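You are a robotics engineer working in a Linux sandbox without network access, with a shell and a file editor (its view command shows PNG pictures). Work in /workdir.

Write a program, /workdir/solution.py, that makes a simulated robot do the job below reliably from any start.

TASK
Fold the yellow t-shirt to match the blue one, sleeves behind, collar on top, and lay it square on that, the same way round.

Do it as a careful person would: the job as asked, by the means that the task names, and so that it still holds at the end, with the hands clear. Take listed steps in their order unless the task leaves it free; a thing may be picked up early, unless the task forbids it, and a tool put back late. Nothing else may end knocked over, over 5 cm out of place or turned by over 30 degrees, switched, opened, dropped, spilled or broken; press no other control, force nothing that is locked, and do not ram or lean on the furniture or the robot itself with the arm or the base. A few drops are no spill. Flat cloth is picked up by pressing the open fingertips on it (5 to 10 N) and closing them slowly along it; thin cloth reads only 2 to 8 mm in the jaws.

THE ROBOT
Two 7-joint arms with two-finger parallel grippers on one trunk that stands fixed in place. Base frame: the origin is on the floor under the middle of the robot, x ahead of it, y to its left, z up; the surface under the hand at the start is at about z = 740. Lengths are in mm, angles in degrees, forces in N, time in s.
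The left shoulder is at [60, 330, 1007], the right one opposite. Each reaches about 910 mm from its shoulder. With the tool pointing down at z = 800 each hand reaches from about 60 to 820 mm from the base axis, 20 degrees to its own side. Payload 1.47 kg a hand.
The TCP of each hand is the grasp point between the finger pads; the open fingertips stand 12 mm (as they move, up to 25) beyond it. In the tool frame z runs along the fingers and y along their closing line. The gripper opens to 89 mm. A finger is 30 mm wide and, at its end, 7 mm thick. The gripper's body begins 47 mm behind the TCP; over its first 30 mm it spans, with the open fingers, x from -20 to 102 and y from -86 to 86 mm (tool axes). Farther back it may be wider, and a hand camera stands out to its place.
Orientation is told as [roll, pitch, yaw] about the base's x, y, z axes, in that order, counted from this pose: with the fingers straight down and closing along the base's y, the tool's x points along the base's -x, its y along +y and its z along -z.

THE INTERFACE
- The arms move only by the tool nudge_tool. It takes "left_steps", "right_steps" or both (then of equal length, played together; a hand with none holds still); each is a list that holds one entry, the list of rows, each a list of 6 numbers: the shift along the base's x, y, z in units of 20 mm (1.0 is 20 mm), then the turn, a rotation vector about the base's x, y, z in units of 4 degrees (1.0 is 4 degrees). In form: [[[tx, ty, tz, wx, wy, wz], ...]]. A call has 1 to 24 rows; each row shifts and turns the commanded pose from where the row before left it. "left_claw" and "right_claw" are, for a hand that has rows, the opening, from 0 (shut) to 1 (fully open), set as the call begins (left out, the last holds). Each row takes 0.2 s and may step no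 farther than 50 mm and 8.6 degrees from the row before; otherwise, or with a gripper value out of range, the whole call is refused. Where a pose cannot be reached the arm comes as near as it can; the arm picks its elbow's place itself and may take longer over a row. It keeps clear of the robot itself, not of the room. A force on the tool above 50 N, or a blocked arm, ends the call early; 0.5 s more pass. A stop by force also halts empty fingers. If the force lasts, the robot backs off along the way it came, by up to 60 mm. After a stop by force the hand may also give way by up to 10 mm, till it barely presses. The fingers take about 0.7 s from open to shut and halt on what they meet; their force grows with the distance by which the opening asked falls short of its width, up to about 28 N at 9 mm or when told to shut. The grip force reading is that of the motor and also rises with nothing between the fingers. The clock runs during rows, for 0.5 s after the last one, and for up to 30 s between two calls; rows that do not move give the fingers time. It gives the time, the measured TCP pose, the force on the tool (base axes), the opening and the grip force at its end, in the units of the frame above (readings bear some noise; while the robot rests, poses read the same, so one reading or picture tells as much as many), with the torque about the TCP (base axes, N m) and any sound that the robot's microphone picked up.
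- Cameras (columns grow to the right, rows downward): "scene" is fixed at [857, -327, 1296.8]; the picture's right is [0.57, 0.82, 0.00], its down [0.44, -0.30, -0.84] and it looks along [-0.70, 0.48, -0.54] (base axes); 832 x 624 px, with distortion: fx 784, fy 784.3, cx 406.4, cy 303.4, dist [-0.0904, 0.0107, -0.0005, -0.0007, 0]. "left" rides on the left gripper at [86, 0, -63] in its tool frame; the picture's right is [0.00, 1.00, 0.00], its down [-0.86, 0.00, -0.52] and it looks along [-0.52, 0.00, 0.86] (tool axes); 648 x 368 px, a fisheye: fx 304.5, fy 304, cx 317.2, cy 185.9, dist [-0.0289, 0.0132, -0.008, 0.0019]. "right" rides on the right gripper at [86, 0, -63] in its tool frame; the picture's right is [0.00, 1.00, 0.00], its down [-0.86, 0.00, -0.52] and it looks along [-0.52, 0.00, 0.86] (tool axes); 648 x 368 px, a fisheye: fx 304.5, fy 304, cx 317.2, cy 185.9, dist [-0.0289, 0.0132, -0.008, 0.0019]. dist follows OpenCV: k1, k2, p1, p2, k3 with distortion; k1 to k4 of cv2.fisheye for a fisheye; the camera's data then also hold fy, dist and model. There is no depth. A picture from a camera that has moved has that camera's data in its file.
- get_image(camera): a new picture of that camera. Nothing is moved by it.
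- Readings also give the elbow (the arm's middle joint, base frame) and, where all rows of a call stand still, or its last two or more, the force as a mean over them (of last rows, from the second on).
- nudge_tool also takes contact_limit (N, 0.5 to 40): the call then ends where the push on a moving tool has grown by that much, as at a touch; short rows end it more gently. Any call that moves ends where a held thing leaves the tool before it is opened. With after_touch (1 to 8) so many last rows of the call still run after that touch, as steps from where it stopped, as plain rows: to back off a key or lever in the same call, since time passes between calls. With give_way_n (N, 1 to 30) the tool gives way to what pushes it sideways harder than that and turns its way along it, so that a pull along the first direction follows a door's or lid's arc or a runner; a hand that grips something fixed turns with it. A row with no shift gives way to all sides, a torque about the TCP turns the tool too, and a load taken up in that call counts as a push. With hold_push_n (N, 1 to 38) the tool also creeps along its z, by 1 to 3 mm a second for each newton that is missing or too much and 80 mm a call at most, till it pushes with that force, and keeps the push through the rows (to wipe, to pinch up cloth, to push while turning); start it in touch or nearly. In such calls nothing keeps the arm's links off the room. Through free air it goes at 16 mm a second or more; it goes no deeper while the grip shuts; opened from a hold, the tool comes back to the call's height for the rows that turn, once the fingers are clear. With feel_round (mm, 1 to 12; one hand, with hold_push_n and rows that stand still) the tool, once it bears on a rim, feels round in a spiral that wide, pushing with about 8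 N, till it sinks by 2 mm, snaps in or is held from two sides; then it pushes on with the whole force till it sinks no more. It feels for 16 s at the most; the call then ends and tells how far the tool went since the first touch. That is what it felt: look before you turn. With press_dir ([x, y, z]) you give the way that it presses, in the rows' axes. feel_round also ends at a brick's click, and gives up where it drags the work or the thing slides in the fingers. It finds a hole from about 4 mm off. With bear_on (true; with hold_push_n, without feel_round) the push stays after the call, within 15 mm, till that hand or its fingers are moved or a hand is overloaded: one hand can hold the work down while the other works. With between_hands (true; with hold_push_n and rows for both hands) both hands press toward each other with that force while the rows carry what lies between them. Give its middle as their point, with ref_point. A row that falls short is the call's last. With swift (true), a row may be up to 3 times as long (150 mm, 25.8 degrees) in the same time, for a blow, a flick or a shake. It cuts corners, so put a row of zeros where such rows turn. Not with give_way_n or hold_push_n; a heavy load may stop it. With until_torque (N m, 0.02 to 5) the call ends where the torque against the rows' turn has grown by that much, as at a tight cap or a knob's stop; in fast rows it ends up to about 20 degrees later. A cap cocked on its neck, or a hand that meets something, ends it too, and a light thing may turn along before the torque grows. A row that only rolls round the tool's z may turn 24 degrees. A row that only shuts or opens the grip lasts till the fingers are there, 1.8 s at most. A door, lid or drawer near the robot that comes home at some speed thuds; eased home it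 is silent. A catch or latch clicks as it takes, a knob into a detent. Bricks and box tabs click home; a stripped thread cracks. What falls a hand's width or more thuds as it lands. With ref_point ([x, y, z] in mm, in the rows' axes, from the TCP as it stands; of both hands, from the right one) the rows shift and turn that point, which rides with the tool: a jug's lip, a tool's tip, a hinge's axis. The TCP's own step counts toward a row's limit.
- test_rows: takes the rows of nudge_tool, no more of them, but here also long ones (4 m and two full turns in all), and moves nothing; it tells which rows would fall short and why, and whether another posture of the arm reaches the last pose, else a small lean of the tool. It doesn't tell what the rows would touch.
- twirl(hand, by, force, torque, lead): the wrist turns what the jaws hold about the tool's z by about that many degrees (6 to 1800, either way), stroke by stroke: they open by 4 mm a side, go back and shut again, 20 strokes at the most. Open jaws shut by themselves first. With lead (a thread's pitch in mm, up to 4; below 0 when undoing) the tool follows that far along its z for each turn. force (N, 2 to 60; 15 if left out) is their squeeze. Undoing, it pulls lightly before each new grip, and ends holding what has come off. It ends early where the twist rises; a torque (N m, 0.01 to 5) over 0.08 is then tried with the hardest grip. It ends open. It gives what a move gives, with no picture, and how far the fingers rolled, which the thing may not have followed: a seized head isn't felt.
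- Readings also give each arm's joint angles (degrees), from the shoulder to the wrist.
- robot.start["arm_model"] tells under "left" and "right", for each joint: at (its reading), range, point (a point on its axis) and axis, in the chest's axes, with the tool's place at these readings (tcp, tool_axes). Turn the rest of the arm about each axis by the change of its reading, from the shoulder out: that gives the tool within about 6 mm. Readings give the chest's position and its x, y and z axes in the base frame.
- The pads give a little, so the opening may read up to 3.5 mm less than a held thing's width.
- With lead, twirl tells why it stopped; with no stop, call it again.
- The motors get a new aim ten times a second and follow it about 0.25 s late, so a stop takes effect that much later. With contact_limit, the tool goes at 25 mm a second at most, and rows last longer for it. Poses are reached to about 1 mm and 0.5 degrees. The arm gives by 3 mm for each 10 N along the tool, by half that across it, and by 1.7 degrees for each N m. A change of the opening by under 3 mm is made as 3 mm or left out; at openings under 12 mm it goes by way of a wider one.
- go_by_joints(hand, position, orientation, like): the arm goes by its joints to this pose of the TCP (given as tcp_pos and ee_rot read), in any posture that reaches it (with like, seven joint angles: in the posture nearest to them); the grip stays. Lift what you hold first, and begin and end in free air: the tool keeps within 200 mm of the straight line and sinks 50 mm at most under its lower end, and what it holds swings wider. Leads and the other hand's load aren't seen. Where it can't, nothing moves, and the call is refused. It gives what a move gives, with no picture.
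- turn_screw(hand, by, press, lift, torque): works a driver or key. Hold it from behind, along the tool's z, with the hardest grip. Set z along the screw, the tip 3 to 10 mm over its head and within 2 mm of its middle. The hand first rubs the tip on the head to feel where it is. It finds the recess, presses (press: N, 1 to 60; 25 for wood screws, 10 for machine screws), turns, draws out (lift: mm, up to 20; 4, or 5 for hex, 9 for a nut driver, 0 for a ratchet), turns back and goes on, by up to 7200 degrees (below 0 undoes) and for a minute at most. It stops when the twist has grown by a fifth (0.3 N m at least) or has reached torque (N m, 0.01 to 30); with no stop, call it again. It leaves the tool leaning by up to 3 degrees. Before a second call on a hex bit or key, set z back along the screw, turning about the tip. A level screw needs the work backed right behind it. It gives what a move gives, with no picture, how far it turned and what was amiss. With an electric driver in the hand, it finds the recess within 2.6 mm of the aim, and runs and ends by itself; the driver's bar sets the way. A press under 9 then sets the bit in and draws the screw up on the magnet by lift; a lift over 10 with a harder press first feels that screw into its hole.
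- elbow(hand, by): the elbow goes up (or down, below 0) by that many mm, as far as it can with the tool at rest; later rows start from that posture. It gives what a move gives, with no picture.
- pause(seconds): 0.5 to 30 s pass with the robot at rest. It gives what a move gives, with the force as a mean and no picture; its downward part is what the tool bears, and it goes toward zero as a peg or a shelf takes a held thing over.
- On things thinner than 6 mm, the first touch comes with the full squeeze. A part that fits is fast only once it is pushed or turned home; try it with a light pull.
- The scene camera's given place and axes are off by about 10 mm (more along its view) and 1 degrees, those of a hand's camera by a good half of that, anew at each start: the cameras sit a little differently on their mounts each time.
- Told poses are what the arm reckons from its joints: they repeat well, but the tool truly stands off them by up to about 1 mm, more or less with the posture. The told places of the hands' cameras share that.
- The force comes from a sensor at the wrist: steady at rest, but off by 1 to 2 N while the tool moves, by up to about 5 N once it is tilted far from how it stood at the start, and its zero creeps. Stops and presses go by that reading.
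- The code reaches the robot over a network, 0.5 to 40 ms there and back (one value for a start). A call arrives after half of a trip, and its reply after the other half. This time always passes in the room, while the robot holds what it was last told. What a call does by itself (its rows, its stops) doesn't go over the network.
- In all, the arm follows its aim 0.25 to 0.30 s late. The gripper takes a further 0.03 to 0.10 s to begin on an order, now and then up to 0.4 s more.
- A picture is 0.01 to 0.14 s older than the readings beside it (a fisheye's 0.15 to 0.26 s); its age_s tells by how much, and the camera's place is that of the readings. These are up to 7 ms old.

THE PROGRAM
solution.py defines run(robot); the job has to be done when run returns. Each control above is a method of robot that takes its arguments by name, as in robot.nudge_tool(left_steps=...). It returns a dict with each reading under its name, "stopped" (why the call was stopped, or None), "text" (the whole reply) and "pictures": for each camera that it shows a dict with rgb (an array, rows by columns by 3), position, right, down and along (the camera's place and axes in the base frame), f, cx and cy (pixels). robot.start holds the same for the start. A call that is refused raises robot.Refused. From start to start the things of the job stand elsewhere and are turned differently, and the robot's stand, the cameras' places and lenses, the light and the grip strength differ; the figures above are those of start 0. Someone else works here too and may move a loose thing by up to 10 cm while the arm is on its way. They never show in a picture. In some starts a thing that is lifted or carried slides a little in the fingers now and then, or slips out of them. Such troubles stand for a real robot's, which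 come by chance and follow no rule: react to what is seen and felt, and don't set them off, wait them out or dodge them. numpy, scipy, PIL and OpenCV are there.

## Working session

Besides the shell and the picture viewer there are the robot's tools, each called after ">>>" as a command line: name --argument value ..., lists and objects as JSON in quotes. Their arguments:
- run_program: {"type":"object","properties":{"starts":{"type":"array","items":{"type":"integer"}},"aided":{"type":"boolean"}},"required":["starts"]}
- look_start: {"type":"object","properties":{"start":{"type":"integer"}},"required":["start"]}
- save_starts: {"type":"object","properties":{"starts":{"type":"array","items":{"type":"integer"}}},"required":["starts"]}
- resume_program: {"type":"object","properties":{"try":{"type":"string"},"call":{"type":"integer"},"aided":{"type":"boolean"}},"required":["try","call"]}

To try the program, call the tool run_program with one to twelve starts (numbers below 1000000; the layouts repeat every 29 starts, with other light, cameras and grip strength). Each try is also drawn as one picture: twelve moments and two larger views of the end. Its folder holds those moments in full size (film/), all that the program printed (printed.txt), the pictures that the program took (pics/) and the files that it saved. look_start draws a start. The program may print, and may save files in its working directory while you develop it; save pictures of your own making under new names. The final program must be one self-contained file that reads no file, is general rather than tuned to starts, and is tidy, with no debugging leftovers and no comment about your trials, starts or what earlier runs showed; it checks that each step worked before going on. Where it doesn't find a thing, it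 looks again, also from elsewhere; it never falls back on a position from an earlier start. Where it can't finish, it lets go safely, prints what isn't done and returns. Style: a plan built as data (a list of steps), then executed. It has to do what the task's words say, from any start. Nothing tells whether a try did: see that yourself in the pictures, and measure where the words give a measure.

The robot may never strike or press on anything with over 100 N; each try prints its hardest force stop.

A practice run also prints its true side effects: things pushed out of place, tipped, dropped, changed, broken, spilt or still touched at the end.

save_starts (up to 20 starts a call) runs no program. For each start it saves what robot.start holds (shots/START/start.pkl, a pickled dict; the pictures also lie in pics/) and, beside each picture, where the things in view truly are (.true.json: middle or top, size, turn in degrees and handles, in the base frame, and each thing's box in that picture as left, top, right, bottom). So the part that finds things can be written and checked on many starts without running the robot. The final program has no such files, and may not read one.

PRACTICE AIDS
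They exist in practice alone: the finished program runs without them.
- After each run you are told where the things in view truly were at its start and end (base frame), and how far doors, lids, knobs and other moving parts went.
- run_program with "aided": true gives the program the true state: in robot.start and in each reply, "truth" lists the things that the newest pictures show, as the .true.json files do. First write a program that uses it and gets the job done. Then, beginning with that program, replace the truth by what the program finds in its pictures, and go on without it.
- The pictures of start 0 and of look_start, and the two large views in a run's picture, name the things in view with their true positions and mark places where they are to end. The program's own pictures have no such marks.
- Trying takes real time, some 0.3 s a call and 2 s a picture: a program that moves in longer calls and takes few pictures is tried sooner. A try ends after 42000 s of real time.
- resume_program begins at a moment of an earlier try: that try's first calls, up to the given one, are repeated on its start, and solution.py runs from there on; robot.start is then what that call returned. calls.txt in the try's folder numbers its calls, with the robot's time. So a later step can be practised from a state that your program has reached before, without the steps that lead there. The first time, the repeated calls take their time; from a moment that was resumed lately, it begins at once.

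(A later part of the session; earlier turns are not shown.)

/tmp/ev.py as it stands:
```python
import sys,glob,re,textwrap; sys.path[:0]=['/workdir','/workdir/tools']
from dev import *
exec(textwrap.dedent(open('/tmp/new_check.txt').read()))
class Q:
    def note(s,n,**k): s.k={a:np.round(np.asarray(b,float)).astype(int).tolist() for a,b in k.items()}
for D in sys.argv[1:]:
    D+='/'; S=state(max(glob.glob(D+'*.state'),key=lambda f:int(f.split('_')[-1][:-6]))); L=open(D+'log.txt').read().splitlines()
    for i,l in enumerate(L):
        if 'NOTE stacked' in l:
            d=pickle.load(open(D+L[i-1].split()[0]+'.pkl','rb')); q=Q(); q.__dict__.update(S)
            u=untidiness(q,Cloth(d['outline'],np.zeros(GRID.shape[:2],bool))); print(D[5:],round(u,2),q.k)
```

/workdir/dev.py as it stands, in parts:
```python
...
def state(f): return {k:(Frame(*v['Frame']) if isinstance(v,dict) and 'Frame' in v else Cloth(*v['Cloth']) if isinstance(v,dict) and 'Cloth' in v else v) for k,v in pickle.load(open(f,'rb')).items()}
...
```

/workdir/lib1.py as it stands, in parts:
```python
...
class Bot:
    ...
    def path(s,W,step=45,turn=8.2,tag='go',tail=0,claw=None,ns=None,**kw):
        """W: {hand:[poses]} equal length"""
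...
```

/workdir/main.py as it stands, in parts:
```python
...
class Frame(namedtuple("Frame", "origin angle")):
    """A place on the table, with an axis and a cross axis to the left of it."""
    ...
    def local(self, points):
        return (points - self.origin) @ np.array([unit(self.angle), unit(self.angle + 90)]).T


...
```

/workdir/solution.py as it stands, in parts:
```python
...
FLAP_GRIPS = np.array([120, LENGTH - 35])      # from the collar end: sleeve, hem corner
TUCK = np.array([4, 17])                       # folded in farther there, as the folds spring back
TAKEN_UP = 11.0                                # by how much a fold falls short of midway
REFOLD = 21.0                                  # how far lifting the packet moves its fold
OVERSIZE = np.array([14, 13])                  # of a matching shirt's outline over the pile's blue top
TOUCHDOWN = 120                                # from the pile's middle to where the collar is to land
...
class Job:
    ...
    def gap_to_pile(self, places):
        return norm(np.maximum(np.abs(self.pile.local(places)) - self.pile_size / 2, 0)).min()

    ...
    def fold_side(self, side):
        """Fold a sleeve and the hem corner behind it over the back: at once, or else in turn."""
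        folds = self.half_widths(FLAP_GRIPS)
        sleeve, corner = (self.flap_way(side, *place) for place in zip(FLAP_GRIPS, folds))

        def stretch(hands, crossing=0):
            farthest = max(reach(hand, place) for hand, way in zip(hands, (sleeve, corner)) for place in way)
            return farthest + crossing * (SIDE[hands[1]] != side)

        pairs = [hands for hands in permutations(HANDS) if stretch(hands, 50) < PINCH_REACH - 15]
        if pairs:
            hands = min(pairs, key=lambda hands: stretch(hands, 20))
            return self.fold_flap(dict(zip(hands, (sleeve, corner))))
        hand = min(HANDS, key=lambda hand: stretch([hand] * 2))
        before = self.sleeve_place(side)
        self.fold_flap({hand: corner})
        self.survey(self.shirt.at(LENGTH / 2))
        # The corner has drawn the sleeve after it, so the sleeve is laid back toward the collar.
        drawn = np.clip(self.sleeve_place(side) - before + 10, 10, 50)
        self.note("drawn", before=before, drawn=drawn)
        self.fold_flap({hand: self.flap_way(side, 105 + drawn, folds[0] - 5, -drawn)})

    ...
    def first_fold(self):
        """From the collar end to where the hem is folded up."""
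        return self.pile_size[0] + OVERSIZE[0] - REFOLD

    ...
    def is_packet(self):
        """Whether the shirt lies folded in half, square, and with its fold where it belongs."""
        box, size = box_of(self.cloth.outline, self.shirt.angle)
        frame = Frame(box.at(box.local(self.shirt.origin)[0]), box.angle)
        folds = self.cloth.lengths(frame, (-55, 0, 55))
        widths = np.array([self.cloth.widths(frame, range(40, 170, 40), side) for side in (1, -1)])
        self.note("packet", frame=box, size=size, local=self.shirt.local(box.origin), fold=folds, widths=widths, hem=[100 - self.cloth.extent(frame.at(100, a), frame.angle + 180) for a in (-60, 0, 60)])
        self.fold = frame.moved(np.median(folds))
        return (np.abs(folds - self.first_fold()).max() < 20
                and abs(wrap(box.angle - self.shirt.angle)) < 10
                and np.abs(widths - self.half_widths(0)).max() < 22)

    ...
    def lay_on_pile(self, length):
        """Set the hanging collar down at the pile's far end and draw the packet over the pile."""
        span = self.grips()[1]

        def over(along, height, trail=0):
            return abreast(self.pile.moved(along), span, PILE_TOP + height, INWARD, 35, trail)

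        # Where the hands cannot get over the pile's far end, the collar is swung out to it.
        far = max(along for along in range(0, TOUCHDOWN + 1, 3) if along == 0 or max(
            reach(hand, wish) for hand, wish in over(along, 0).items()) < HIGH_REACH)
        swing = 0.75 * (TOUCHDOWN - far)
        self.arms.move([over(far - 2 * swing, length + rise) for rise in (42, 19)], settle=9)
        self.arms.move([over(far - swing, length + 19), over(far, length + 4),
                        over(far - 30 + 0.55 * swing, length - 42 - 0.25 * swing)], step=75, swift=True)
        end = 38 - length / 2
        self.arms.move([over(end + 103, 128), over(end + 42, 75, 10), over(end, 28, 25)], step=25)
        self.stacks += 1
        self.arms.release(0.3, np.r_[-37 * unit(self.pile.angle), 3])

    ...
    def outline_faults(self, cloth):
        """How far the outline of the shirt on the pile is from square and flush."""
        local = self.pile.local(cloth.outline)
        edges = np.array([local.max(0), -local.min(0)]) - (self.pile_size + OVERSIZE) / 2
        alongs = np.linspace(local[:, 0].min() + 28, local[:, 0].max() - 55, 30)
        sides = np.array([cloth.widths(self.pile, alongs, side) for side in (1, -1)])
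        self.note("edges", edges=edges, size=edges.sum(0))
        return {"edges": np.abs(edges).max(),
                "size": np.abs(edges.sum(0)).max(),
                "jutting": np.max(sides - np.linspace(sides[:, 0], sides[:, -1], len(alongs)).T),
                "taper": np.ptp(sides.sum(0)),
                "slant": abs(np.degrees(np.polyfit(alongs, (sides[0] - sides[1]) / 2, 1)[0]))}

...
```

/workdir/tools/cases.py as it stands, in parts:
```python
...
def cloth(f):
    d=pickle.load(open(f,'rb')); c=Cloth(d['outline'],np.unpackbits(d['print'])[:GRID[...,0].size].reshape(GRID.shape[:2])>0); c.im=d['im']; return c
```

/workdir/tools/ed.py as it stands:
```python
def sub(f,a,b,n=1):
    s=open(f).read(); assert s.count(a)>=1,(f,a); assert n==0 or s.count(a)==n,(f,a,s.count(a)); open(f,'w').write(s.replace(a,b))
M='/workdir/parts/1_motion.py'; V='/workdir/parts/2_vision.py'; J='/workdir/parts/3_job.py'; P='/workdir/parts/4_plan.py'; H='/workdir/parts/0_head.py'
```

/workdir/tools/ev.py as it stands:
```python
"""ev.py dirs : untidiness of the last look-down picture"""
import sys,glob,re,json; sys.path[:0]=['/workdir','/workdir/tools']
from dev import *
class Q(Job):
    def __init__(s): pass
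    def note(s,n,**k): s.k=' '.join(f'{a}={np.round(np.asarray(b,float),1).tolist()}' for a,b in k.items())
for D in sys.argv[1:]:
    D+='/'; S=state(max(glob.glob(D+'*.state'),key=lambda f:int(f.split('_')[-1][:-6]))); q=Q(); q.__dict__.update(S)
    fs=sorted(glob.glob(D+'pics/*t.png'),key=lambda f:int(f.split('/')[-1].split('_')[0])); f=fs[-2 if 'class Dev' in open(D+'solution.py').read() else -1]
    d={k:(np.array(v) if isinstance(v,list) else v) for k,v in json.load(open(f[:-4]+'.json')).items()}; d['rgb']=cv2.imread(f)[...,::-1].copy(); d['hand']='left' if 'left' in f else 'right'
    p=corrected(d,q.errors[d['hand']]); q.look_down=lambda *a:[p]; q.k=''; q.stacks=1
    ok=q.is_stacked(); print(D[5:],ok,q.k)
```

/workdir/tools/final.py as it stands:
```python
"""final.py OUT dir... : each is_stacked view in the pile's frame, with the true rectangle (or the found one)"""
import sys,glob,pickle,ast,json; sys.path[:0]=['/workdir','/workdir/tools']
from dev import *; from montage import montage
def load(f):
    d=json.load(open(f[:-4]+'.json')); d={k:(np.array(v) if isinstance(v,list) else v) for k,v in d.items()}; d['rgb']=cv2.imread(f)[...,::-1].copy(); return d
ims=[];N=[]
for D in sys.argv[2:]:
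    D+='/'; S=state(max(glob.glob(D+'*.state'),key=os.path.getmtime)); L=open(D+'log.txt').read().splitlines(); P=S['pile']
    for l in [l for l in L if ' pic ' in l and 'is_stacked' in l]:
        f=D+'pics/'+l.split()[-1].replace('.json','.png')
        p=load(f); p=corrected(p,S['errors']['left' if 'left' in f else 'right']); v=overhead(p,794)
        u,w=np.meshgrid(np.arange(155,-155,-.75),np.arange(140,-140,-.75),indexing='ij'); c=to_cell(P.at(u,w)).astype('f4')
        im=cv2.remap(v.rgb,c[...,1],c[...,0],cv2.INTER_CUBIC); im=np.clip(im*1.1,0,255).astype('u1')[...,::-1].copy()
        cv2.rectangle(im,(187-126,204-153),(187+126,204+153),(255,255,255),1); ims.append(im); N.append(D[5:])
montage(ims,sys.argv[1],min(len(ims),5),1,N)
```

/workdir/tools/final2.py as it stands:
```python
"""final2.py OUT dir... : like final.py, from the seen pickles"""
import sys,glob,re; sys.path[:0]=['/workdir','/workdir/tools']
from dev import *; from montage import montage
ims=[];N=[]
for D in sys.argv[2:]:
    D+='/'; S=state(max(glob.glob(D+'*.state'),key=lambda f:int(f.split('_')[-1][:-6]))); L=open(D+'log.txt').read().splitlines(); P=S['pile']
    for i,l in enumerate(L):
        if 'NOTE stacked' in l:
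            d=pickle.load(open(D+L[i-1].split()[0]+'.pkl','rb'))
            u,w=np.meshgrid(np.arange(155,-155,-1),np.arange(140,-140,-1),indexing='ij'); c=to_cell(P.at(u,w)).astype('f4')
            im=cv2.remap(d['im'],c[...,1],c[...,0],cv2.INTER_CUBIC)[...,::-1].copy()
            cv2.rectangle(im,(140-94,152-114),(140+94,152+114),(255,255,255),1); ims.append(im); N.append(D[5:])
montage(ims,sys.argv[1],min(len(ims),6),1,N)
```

View /tmp/f.png

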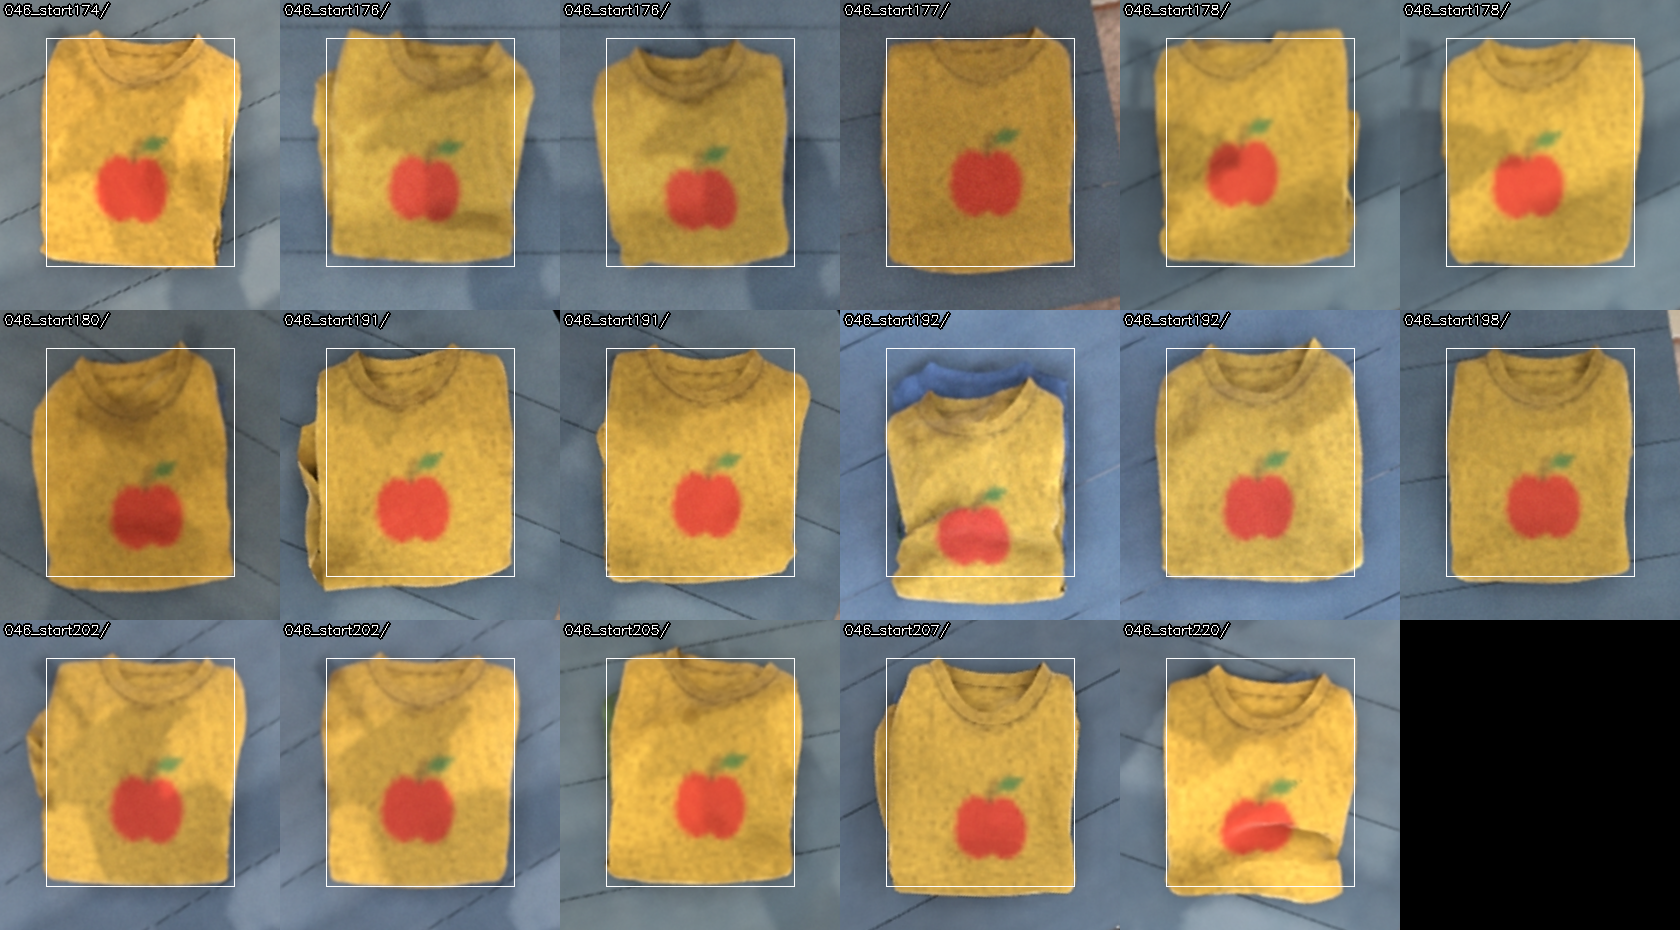

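```bash
cd /workdir && sed -i "s/L\[i-1\].split()\[0\]/[x for x in L[:i] if x.startswith('   seen')][-1].split()[0]/" tools/final2.py && python3 tools/final2.py /tmp/f.png runs/047_* && python3 tools/skew2.py runs/04[467]_* > /tmp/sk.txt && python3 - <<'E'
import re,numpy as np
R=[]
for l in open('/tmp/sk.txt'):
    v=[float(x) for x in re.findall(r'(?<![a-z_\d])-?\d+\.?\d*',l[8:])]
    n0,dn,dh,dep,hd0,hd1,a0,c0,a1,c1,w0,w1,z0,z1,f0,f1,f2,s0,s1,dang,more,top=v
    if dep>150: R.append(dict(n=n0+dn,n0=n0,dang=dang,slope=f2-f0,dw=w0-w1,dz=z0-z1,da=a0-a1,hc=(c0+c1)/2,h=dh+(c0+c1)/2))
A={k:np.array([r[k] for r in R]) for k in R[0]}
print(len(R),A['n'].mean(),A['n'].std(),A['h'].mean(),A['h'].std())
for k in A: print(k,round(A[k].std(),1),np.round([np.corrcoef(A[k],A[t])[0,1] for t in 'nh'],2))
E
```

```text
41 -0.34146341463414637 11.211078484483412 8.0 9.261117248093063
n 11.2 [ 1.   -0.23]
n0 4.4 [0.13 0.25]
dang 2.4 [-0.23  0.27]
slope 2.5 [-0.27 -0.02]
dw 1.2 [ 0.37 -0.07]
dz 1.8 [-0.02  0.22]
da 14.2 [-0.14 -0.09]
hc 7.1 [-0.03  0.39]
h 9.3 [-0.23  1.  ]
```

View /tmp/f.png

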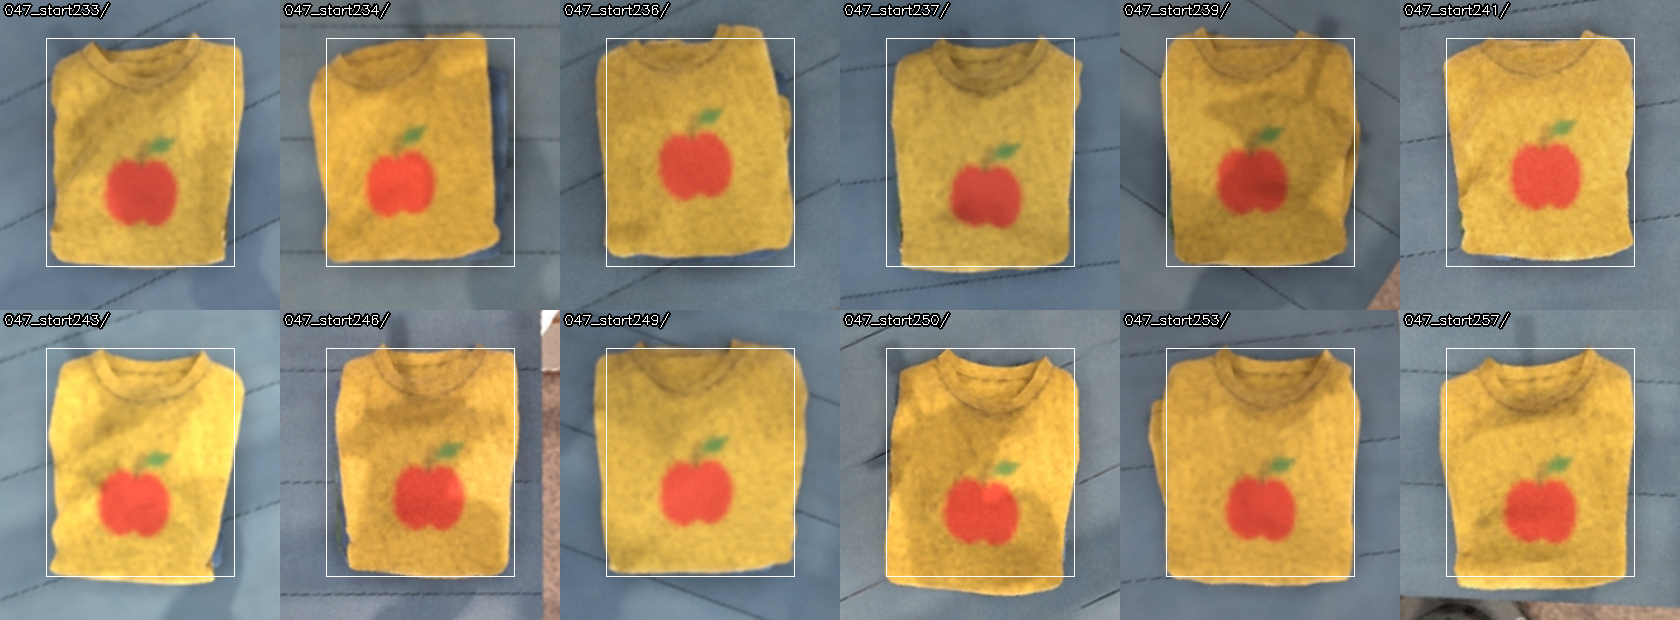

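```bash
cd /workdir && grep -h "TRUE.*blue" runs/047_start233/log.txt | head -1; cat > tools/tsize.py <<'E'
import sys,re,ast,glob; sys.path.insert(0,'/workdir')
from dev import *
R=[]
for d in sys.argv[1:]:
    T=B=None
    for l in open(d+'/log.txt'):
        if 'TRUE' in l:
            t=ast.literal_eval(l.split('TRUE ')[1])
            if 'yellow' in l: T=t
            else: B=t
        if 'edges=[[' in l and B:
            P=Frame(np.array(B['centre'][:2]),B['yaw']+90); c=P.local(np.array(T['corners'])[:,:2]); c=c[np.argsort(c[:,0])]; n=P.local(np.array(T['neck'][:2]))
            e=np.array(ast.literal_eval(re.search(r'edges=(\[\[.*?\]\])',l)[1])); S=state(d+'/s0_0.state')
            r=np.r_[n[0],c[:2,0].mean(),np.ptp(c[:2,1]),np.ptp(c[2:,1]),c[2:,0].mean(),P.local(np.array(T['centre'][:2])),e[:,0],e[:,1].sum(),P.local(S['pile'].origin),S['pile_size']]; R.append(r)
print('neck fold foldW shW shAlong centre(2) | edge far, near, width | my pile origin(2) size(2)'); print(np.round(np.median(R,0),1),len(R)); print(np.round(np.std(R,0),1))
E
for r in 044 046 047; do python3 tools/tsize.py runs/${r}_*; done; cat shots/0/pics/*scene*.true.json | head -c 1800
```

```text
   TRUE {'name': 'folded blue t-shirt', 'centre': [508.0, -228.0, 771.0], 'size': [189.0, 229.0, 21.0], 'yaw': -117.0, 'tilt': 0, 'foot_top_z': [761.0, 782.0]}
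neck fold foldW shW shAlong centre(2) | edge far, near, width | my pile origin(2) size(2)
[ 107.  -108.   169.1  183.1   97.2  -11.5   -2.     1.    -1.     2.
   -3.     0.9  219.2  177.3] 9
[5.6 3.2 6.9 9.3 6.  5.3 3.3 4.7 3.2 5.7 0.9 1.3 1.1 1.6]
neck fold foldW shW shAlong centre(2) | edge far, near, width | my pile origin(2) size(2)
[ 108.1 -105.2  170.   175.   100.9  -11.     1.3    1.    -2.     6.
   -2.5    0.6  219.4  177.2] 17
[12.   7.5  8.4 14.3 12.4 10.7  3.1  9.9  8.1 11.6  1.1  3.6  1.6  1.2]
neck fold foldW shW shAlong centre(2) | edge far, near, width | my pile origin(2) size(2)
[ 112.  -105.5  162.3  172.3  102.    -7.    -1.2    1.    -6.     0.
   -2.6    0.4  218.6  177.2] 11
[ 8.1  8.3  6.5 10.1  8.9  8.2  5.2  4.3  8.4  7.2  1.1  1.6  1.7  0.5]
{"time_s": 0.0, "things": [{"name": "yellow t-shirt", "centre": [525.0, 89.0, 766.0], "corners": [[422.0, 144.0, 745.0], [449.0, 23.0, 771.0], [606.0, -18.0, 747.0], [578.0, 191.0, 748.0]], "top_z": 813.0, "own_corners": [[541.0, 79.0, 741.0], [518.0, 142.0, 741.0], [503.0, 181.0, 745.0], [577.0, 5.0, 741.0]], "lies_open": 0.24, "neck": [545.0, 202.0, 741.0], "box": [450, 414, 673, 625]}, {"name": "folded blue t-shirt", "centre": [552.0, -238.0, 771.0], "size": [189.0, 229.0, 21.0], "yaw": -116.0, "tilt": 0, "foot_top_z": [761.0, 782.0], "box": [125, 560, 360, 634]}, {"name": "folded green t-shirt", "centre": [561.0, -234.0, 750.0], "size": [189.0, 229.0, 21.0], "yaw": -119.0, "tilt": 0, "foot_top_z": [738.0, 762.0], "box": [352, 588, 368, 634]}]}
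```

```bash
cd /workdir && cat > /tmp/e4.py <<'E'
import sys; sys.path.insert(0,'/workdir/tools')
from ed import *
sub(J,"TUCK = np.array([4, 17])                       # folded in farther there, as the folds spring back",
      "TUCK = np.array([0, 12])                       # folded in farther there, to hide under the chest")
sub(J,"OVERSIZE = np.array([14, 13])                  # of a matching shirt's outline over the pile's blue top",
      "OVERSIZE = 17.0                                # of a matching shirt's outline over the blue top")
sub(J,"OVERSIZE[0]","OVERSIZE")
sub(J,"folds[0] - 5, -drawn","folds[0] - 8, -drawn")
sub(J,"end = 38 - length / 2","end = 35 - length / 2")
sub(J,'''        local = self.pile.local(cloth.outline)
        edges = np.array([local.max(0), -local.min(0)]) - (self.pile_size + OVERSIZE) / 2
''','''        local, size = self.pile.local(cloth.outline), self.pile_size + OVERSIZE
        edges = np.array([local.max(0), -local.min(0)]) - size / 2
''')
sub(J,'''"size": np.abs(edges.sum(0)).max(),''','''"size": np.abs(np.r_[edges.sum(0), np.median(sides.sum(0)) - size[1]]).max(),''')
sub(J,'''self.note("edges", edges=edges, size=edges.sum(0))''','''self.note("edges", edges=edges, size=edges.sum(0), median=np.median(sides.sum(0)) - size[1])''')
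sub(J,'''        return (np.abs(folds - self.first_fold()).max() < 20
''','''        return (self.gap_to_pile(box.origin) > 0 and np.abs(folds - self.first_fold()).max() < 20
''')
E
python3 /tmp/e4.py && python3 tools/mk.py final && awk 'length>100{print FILENAME":"FNR": "length": "$0}' solution.py; python3 -m pyflakes solution.py 2>&1 | head; python3 tools/ev.py runs/04[456]_* | grep -v "^not" | cut -c1-60 | paste - -
```

```text
solution.py:505: 102:     rows, columns = (np.flatnonzero(count > 0.55 * count.max()) for count in (top.sum(1), top.sum(0)))
solution.py:589: 101:         shift = least_squares(lambda shift: misses(shift) * weights, np.full(3, 0.5), loss="soft_l1",
solution.py:594: 102:         """The frame (collar end, toward the hem) of the best fitting spread shirt, and its misses."""
solution.py:596: 106:         guesses = [Frame(self.middle - unit(angle) * 0.55 * LENGTH, angle) for angle in range(0, 360, 10)]
solution.py:602: 102:         """Under 1 for a straight edge of the hem's length, with straight sides about square to it."""
solution.py:622: 104:         return min(near, key=lambda corner: norm(corner.place - place) + corner.angle / 2, default=None)
solution.py:663: 102: TOUCHDOWN = 120                                # from the pile's middle to where the collar is to land
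solution.py:805: 101:             for hand, wish in abreast(frame.moved(LENGTH - 10), 100, TABLE, splayed(62), 35).items():
solution.py:814: 116:                     product(self.near + np.arange(-5, 125, 15), range(-160, 520, 20), range(-30, 16, 5))), key=cost)
solution.py:870: 103:         return {hand: point for hand, point in points.items() if reach(hand, point) > PINCH_REACH + 15}
solution.py:996: 105:             mirrored = np.clip(pose[3] + 2 * wrap(way + 90 - pose[3], 180), outward - 130, outward + 130)
solution.py:999: 105:                 aims[hand] = aim(pose[:2] + travel * part, TABLE + height + rise * norm(travel), heading,
solution.py:1025: 109:             farthest = max(reach(hand, place) for hand, way in zip(hands, (sleeve, corner)) for place in way)
solution.py:1067: 105:                           frame.at(2 * (self.first_fold() + TAKEN_UP) - (LENGTH + 4 - depth), side * 52))
solution.py:1093: 102:         self.arms.move([abreast(grip.moved(along), span, TABLE + height, INWARD, 35) for along, height
solution.py:1109: 104:                         over(far - 30 + 0.55 * swing, length - 42 - 0.25 * swing)], step=75, swift=True)
python3.13: No module named pyflakes
044_start118/ True edges=15.1 size=16.2 jutting=9.2 taper=21	044_start126/ False edges=12.0 size=20.1 jutting=4.0 taper=2
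044_start128/ True edges=5.7 size=9.3 jutting=4.4 taper=19.0	044_start129/ True edges=2.7 size=13.2 jutting=4.2 taper=21.
044_start131/ True edges=11.6 size=15.8 jutting=1.1 taper=28	044_start132/ False edges=6.0 size=11.7 jutting=12.5 taper=2
044_start133/ False edges=5.4 size=13.6 jutting=4.2 taper=24	044_start136/ True edges=3.8 size=14.5 jutting=2.6 taper=20.
044_start139/ True edges=5.5 size=11.3 jutting=3.5 taper=18.	044_start140/ True edges=13.2 size=14.9 jutting=10.6 taper=1
044_start143/ True edges=8.8 size=9.5 jutting=2.3 taper=16.0	044_start144/ False edges=12.1 size=9.8 jutting=3.2 taper=28
045_start145/ True edges=6.5 size=6.7 jutting=6.4 taper=17.0	045_start146/ True edges=2.4 size=11.9 jutting=5.2 taper=26.
045_start148/ True edges=6.4 size=16.2 jutting=6.2 taper=20.	045_start149/ False 
045_start150/ True edges=11.3 size=14.8 jutting=3.8 taper=16	045_start151/ False edges=16.1 size=16.8 jutting=2.1 taper=1
045_start152/ True edges=10.1 size=10.7 jutting=3.6 taper=22	045_start153/ True edges=7.3 size=8.4 jutting=3.3 taper=21.0
045_start154/ False edges=20.0 size=17.3 jutting=1.7 taper=1	045_start156/ True edges=11.3 size=17.2 jutting=5.2 taper=15
045_start163/ False edges=11.8 size=20.9 jutting=1.0 taper=1	045_start164/ True edges=6.7 size=16.3 jutting=3.2 taper=25.
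046_start174/ True edges=7.7 size=10.1 jutting=2.8 taper=20.	046_start176/ True edges=10.5 size=15.2 jutting=3.2 taper=17
046_start177/ True edges=5.8 size=9.6 jutting=6.7 taper=14.0	046_start178/ True edges=8.9 size=13.5 jutting=3.3 taper=21.
046_start180/ False edges=10.7 size=6.8 jutting=12.9 taper=1	046_start191/ True edges=11.8 size=18.0 jutting=10.4 taper=1
046_start192/ True edges=6.1 size=9.5 jutting=5.1 taper=10.0	046_start198/ True edges=6.4 size=17.8 jutting=6.0 taper=12.
046_start202/ True edges=7.7 size=13.2 jutting=2.0 taper=17.	046_start205/ True edges=10.1 size=9.7 jutting=5.8 taper=13.
046_start207/ False edges=7.6 size=7.9 jutting=12.8 taper=20	046_start220/ False edges=12.0 size=11.2 jutting=5.2 taper=2
```

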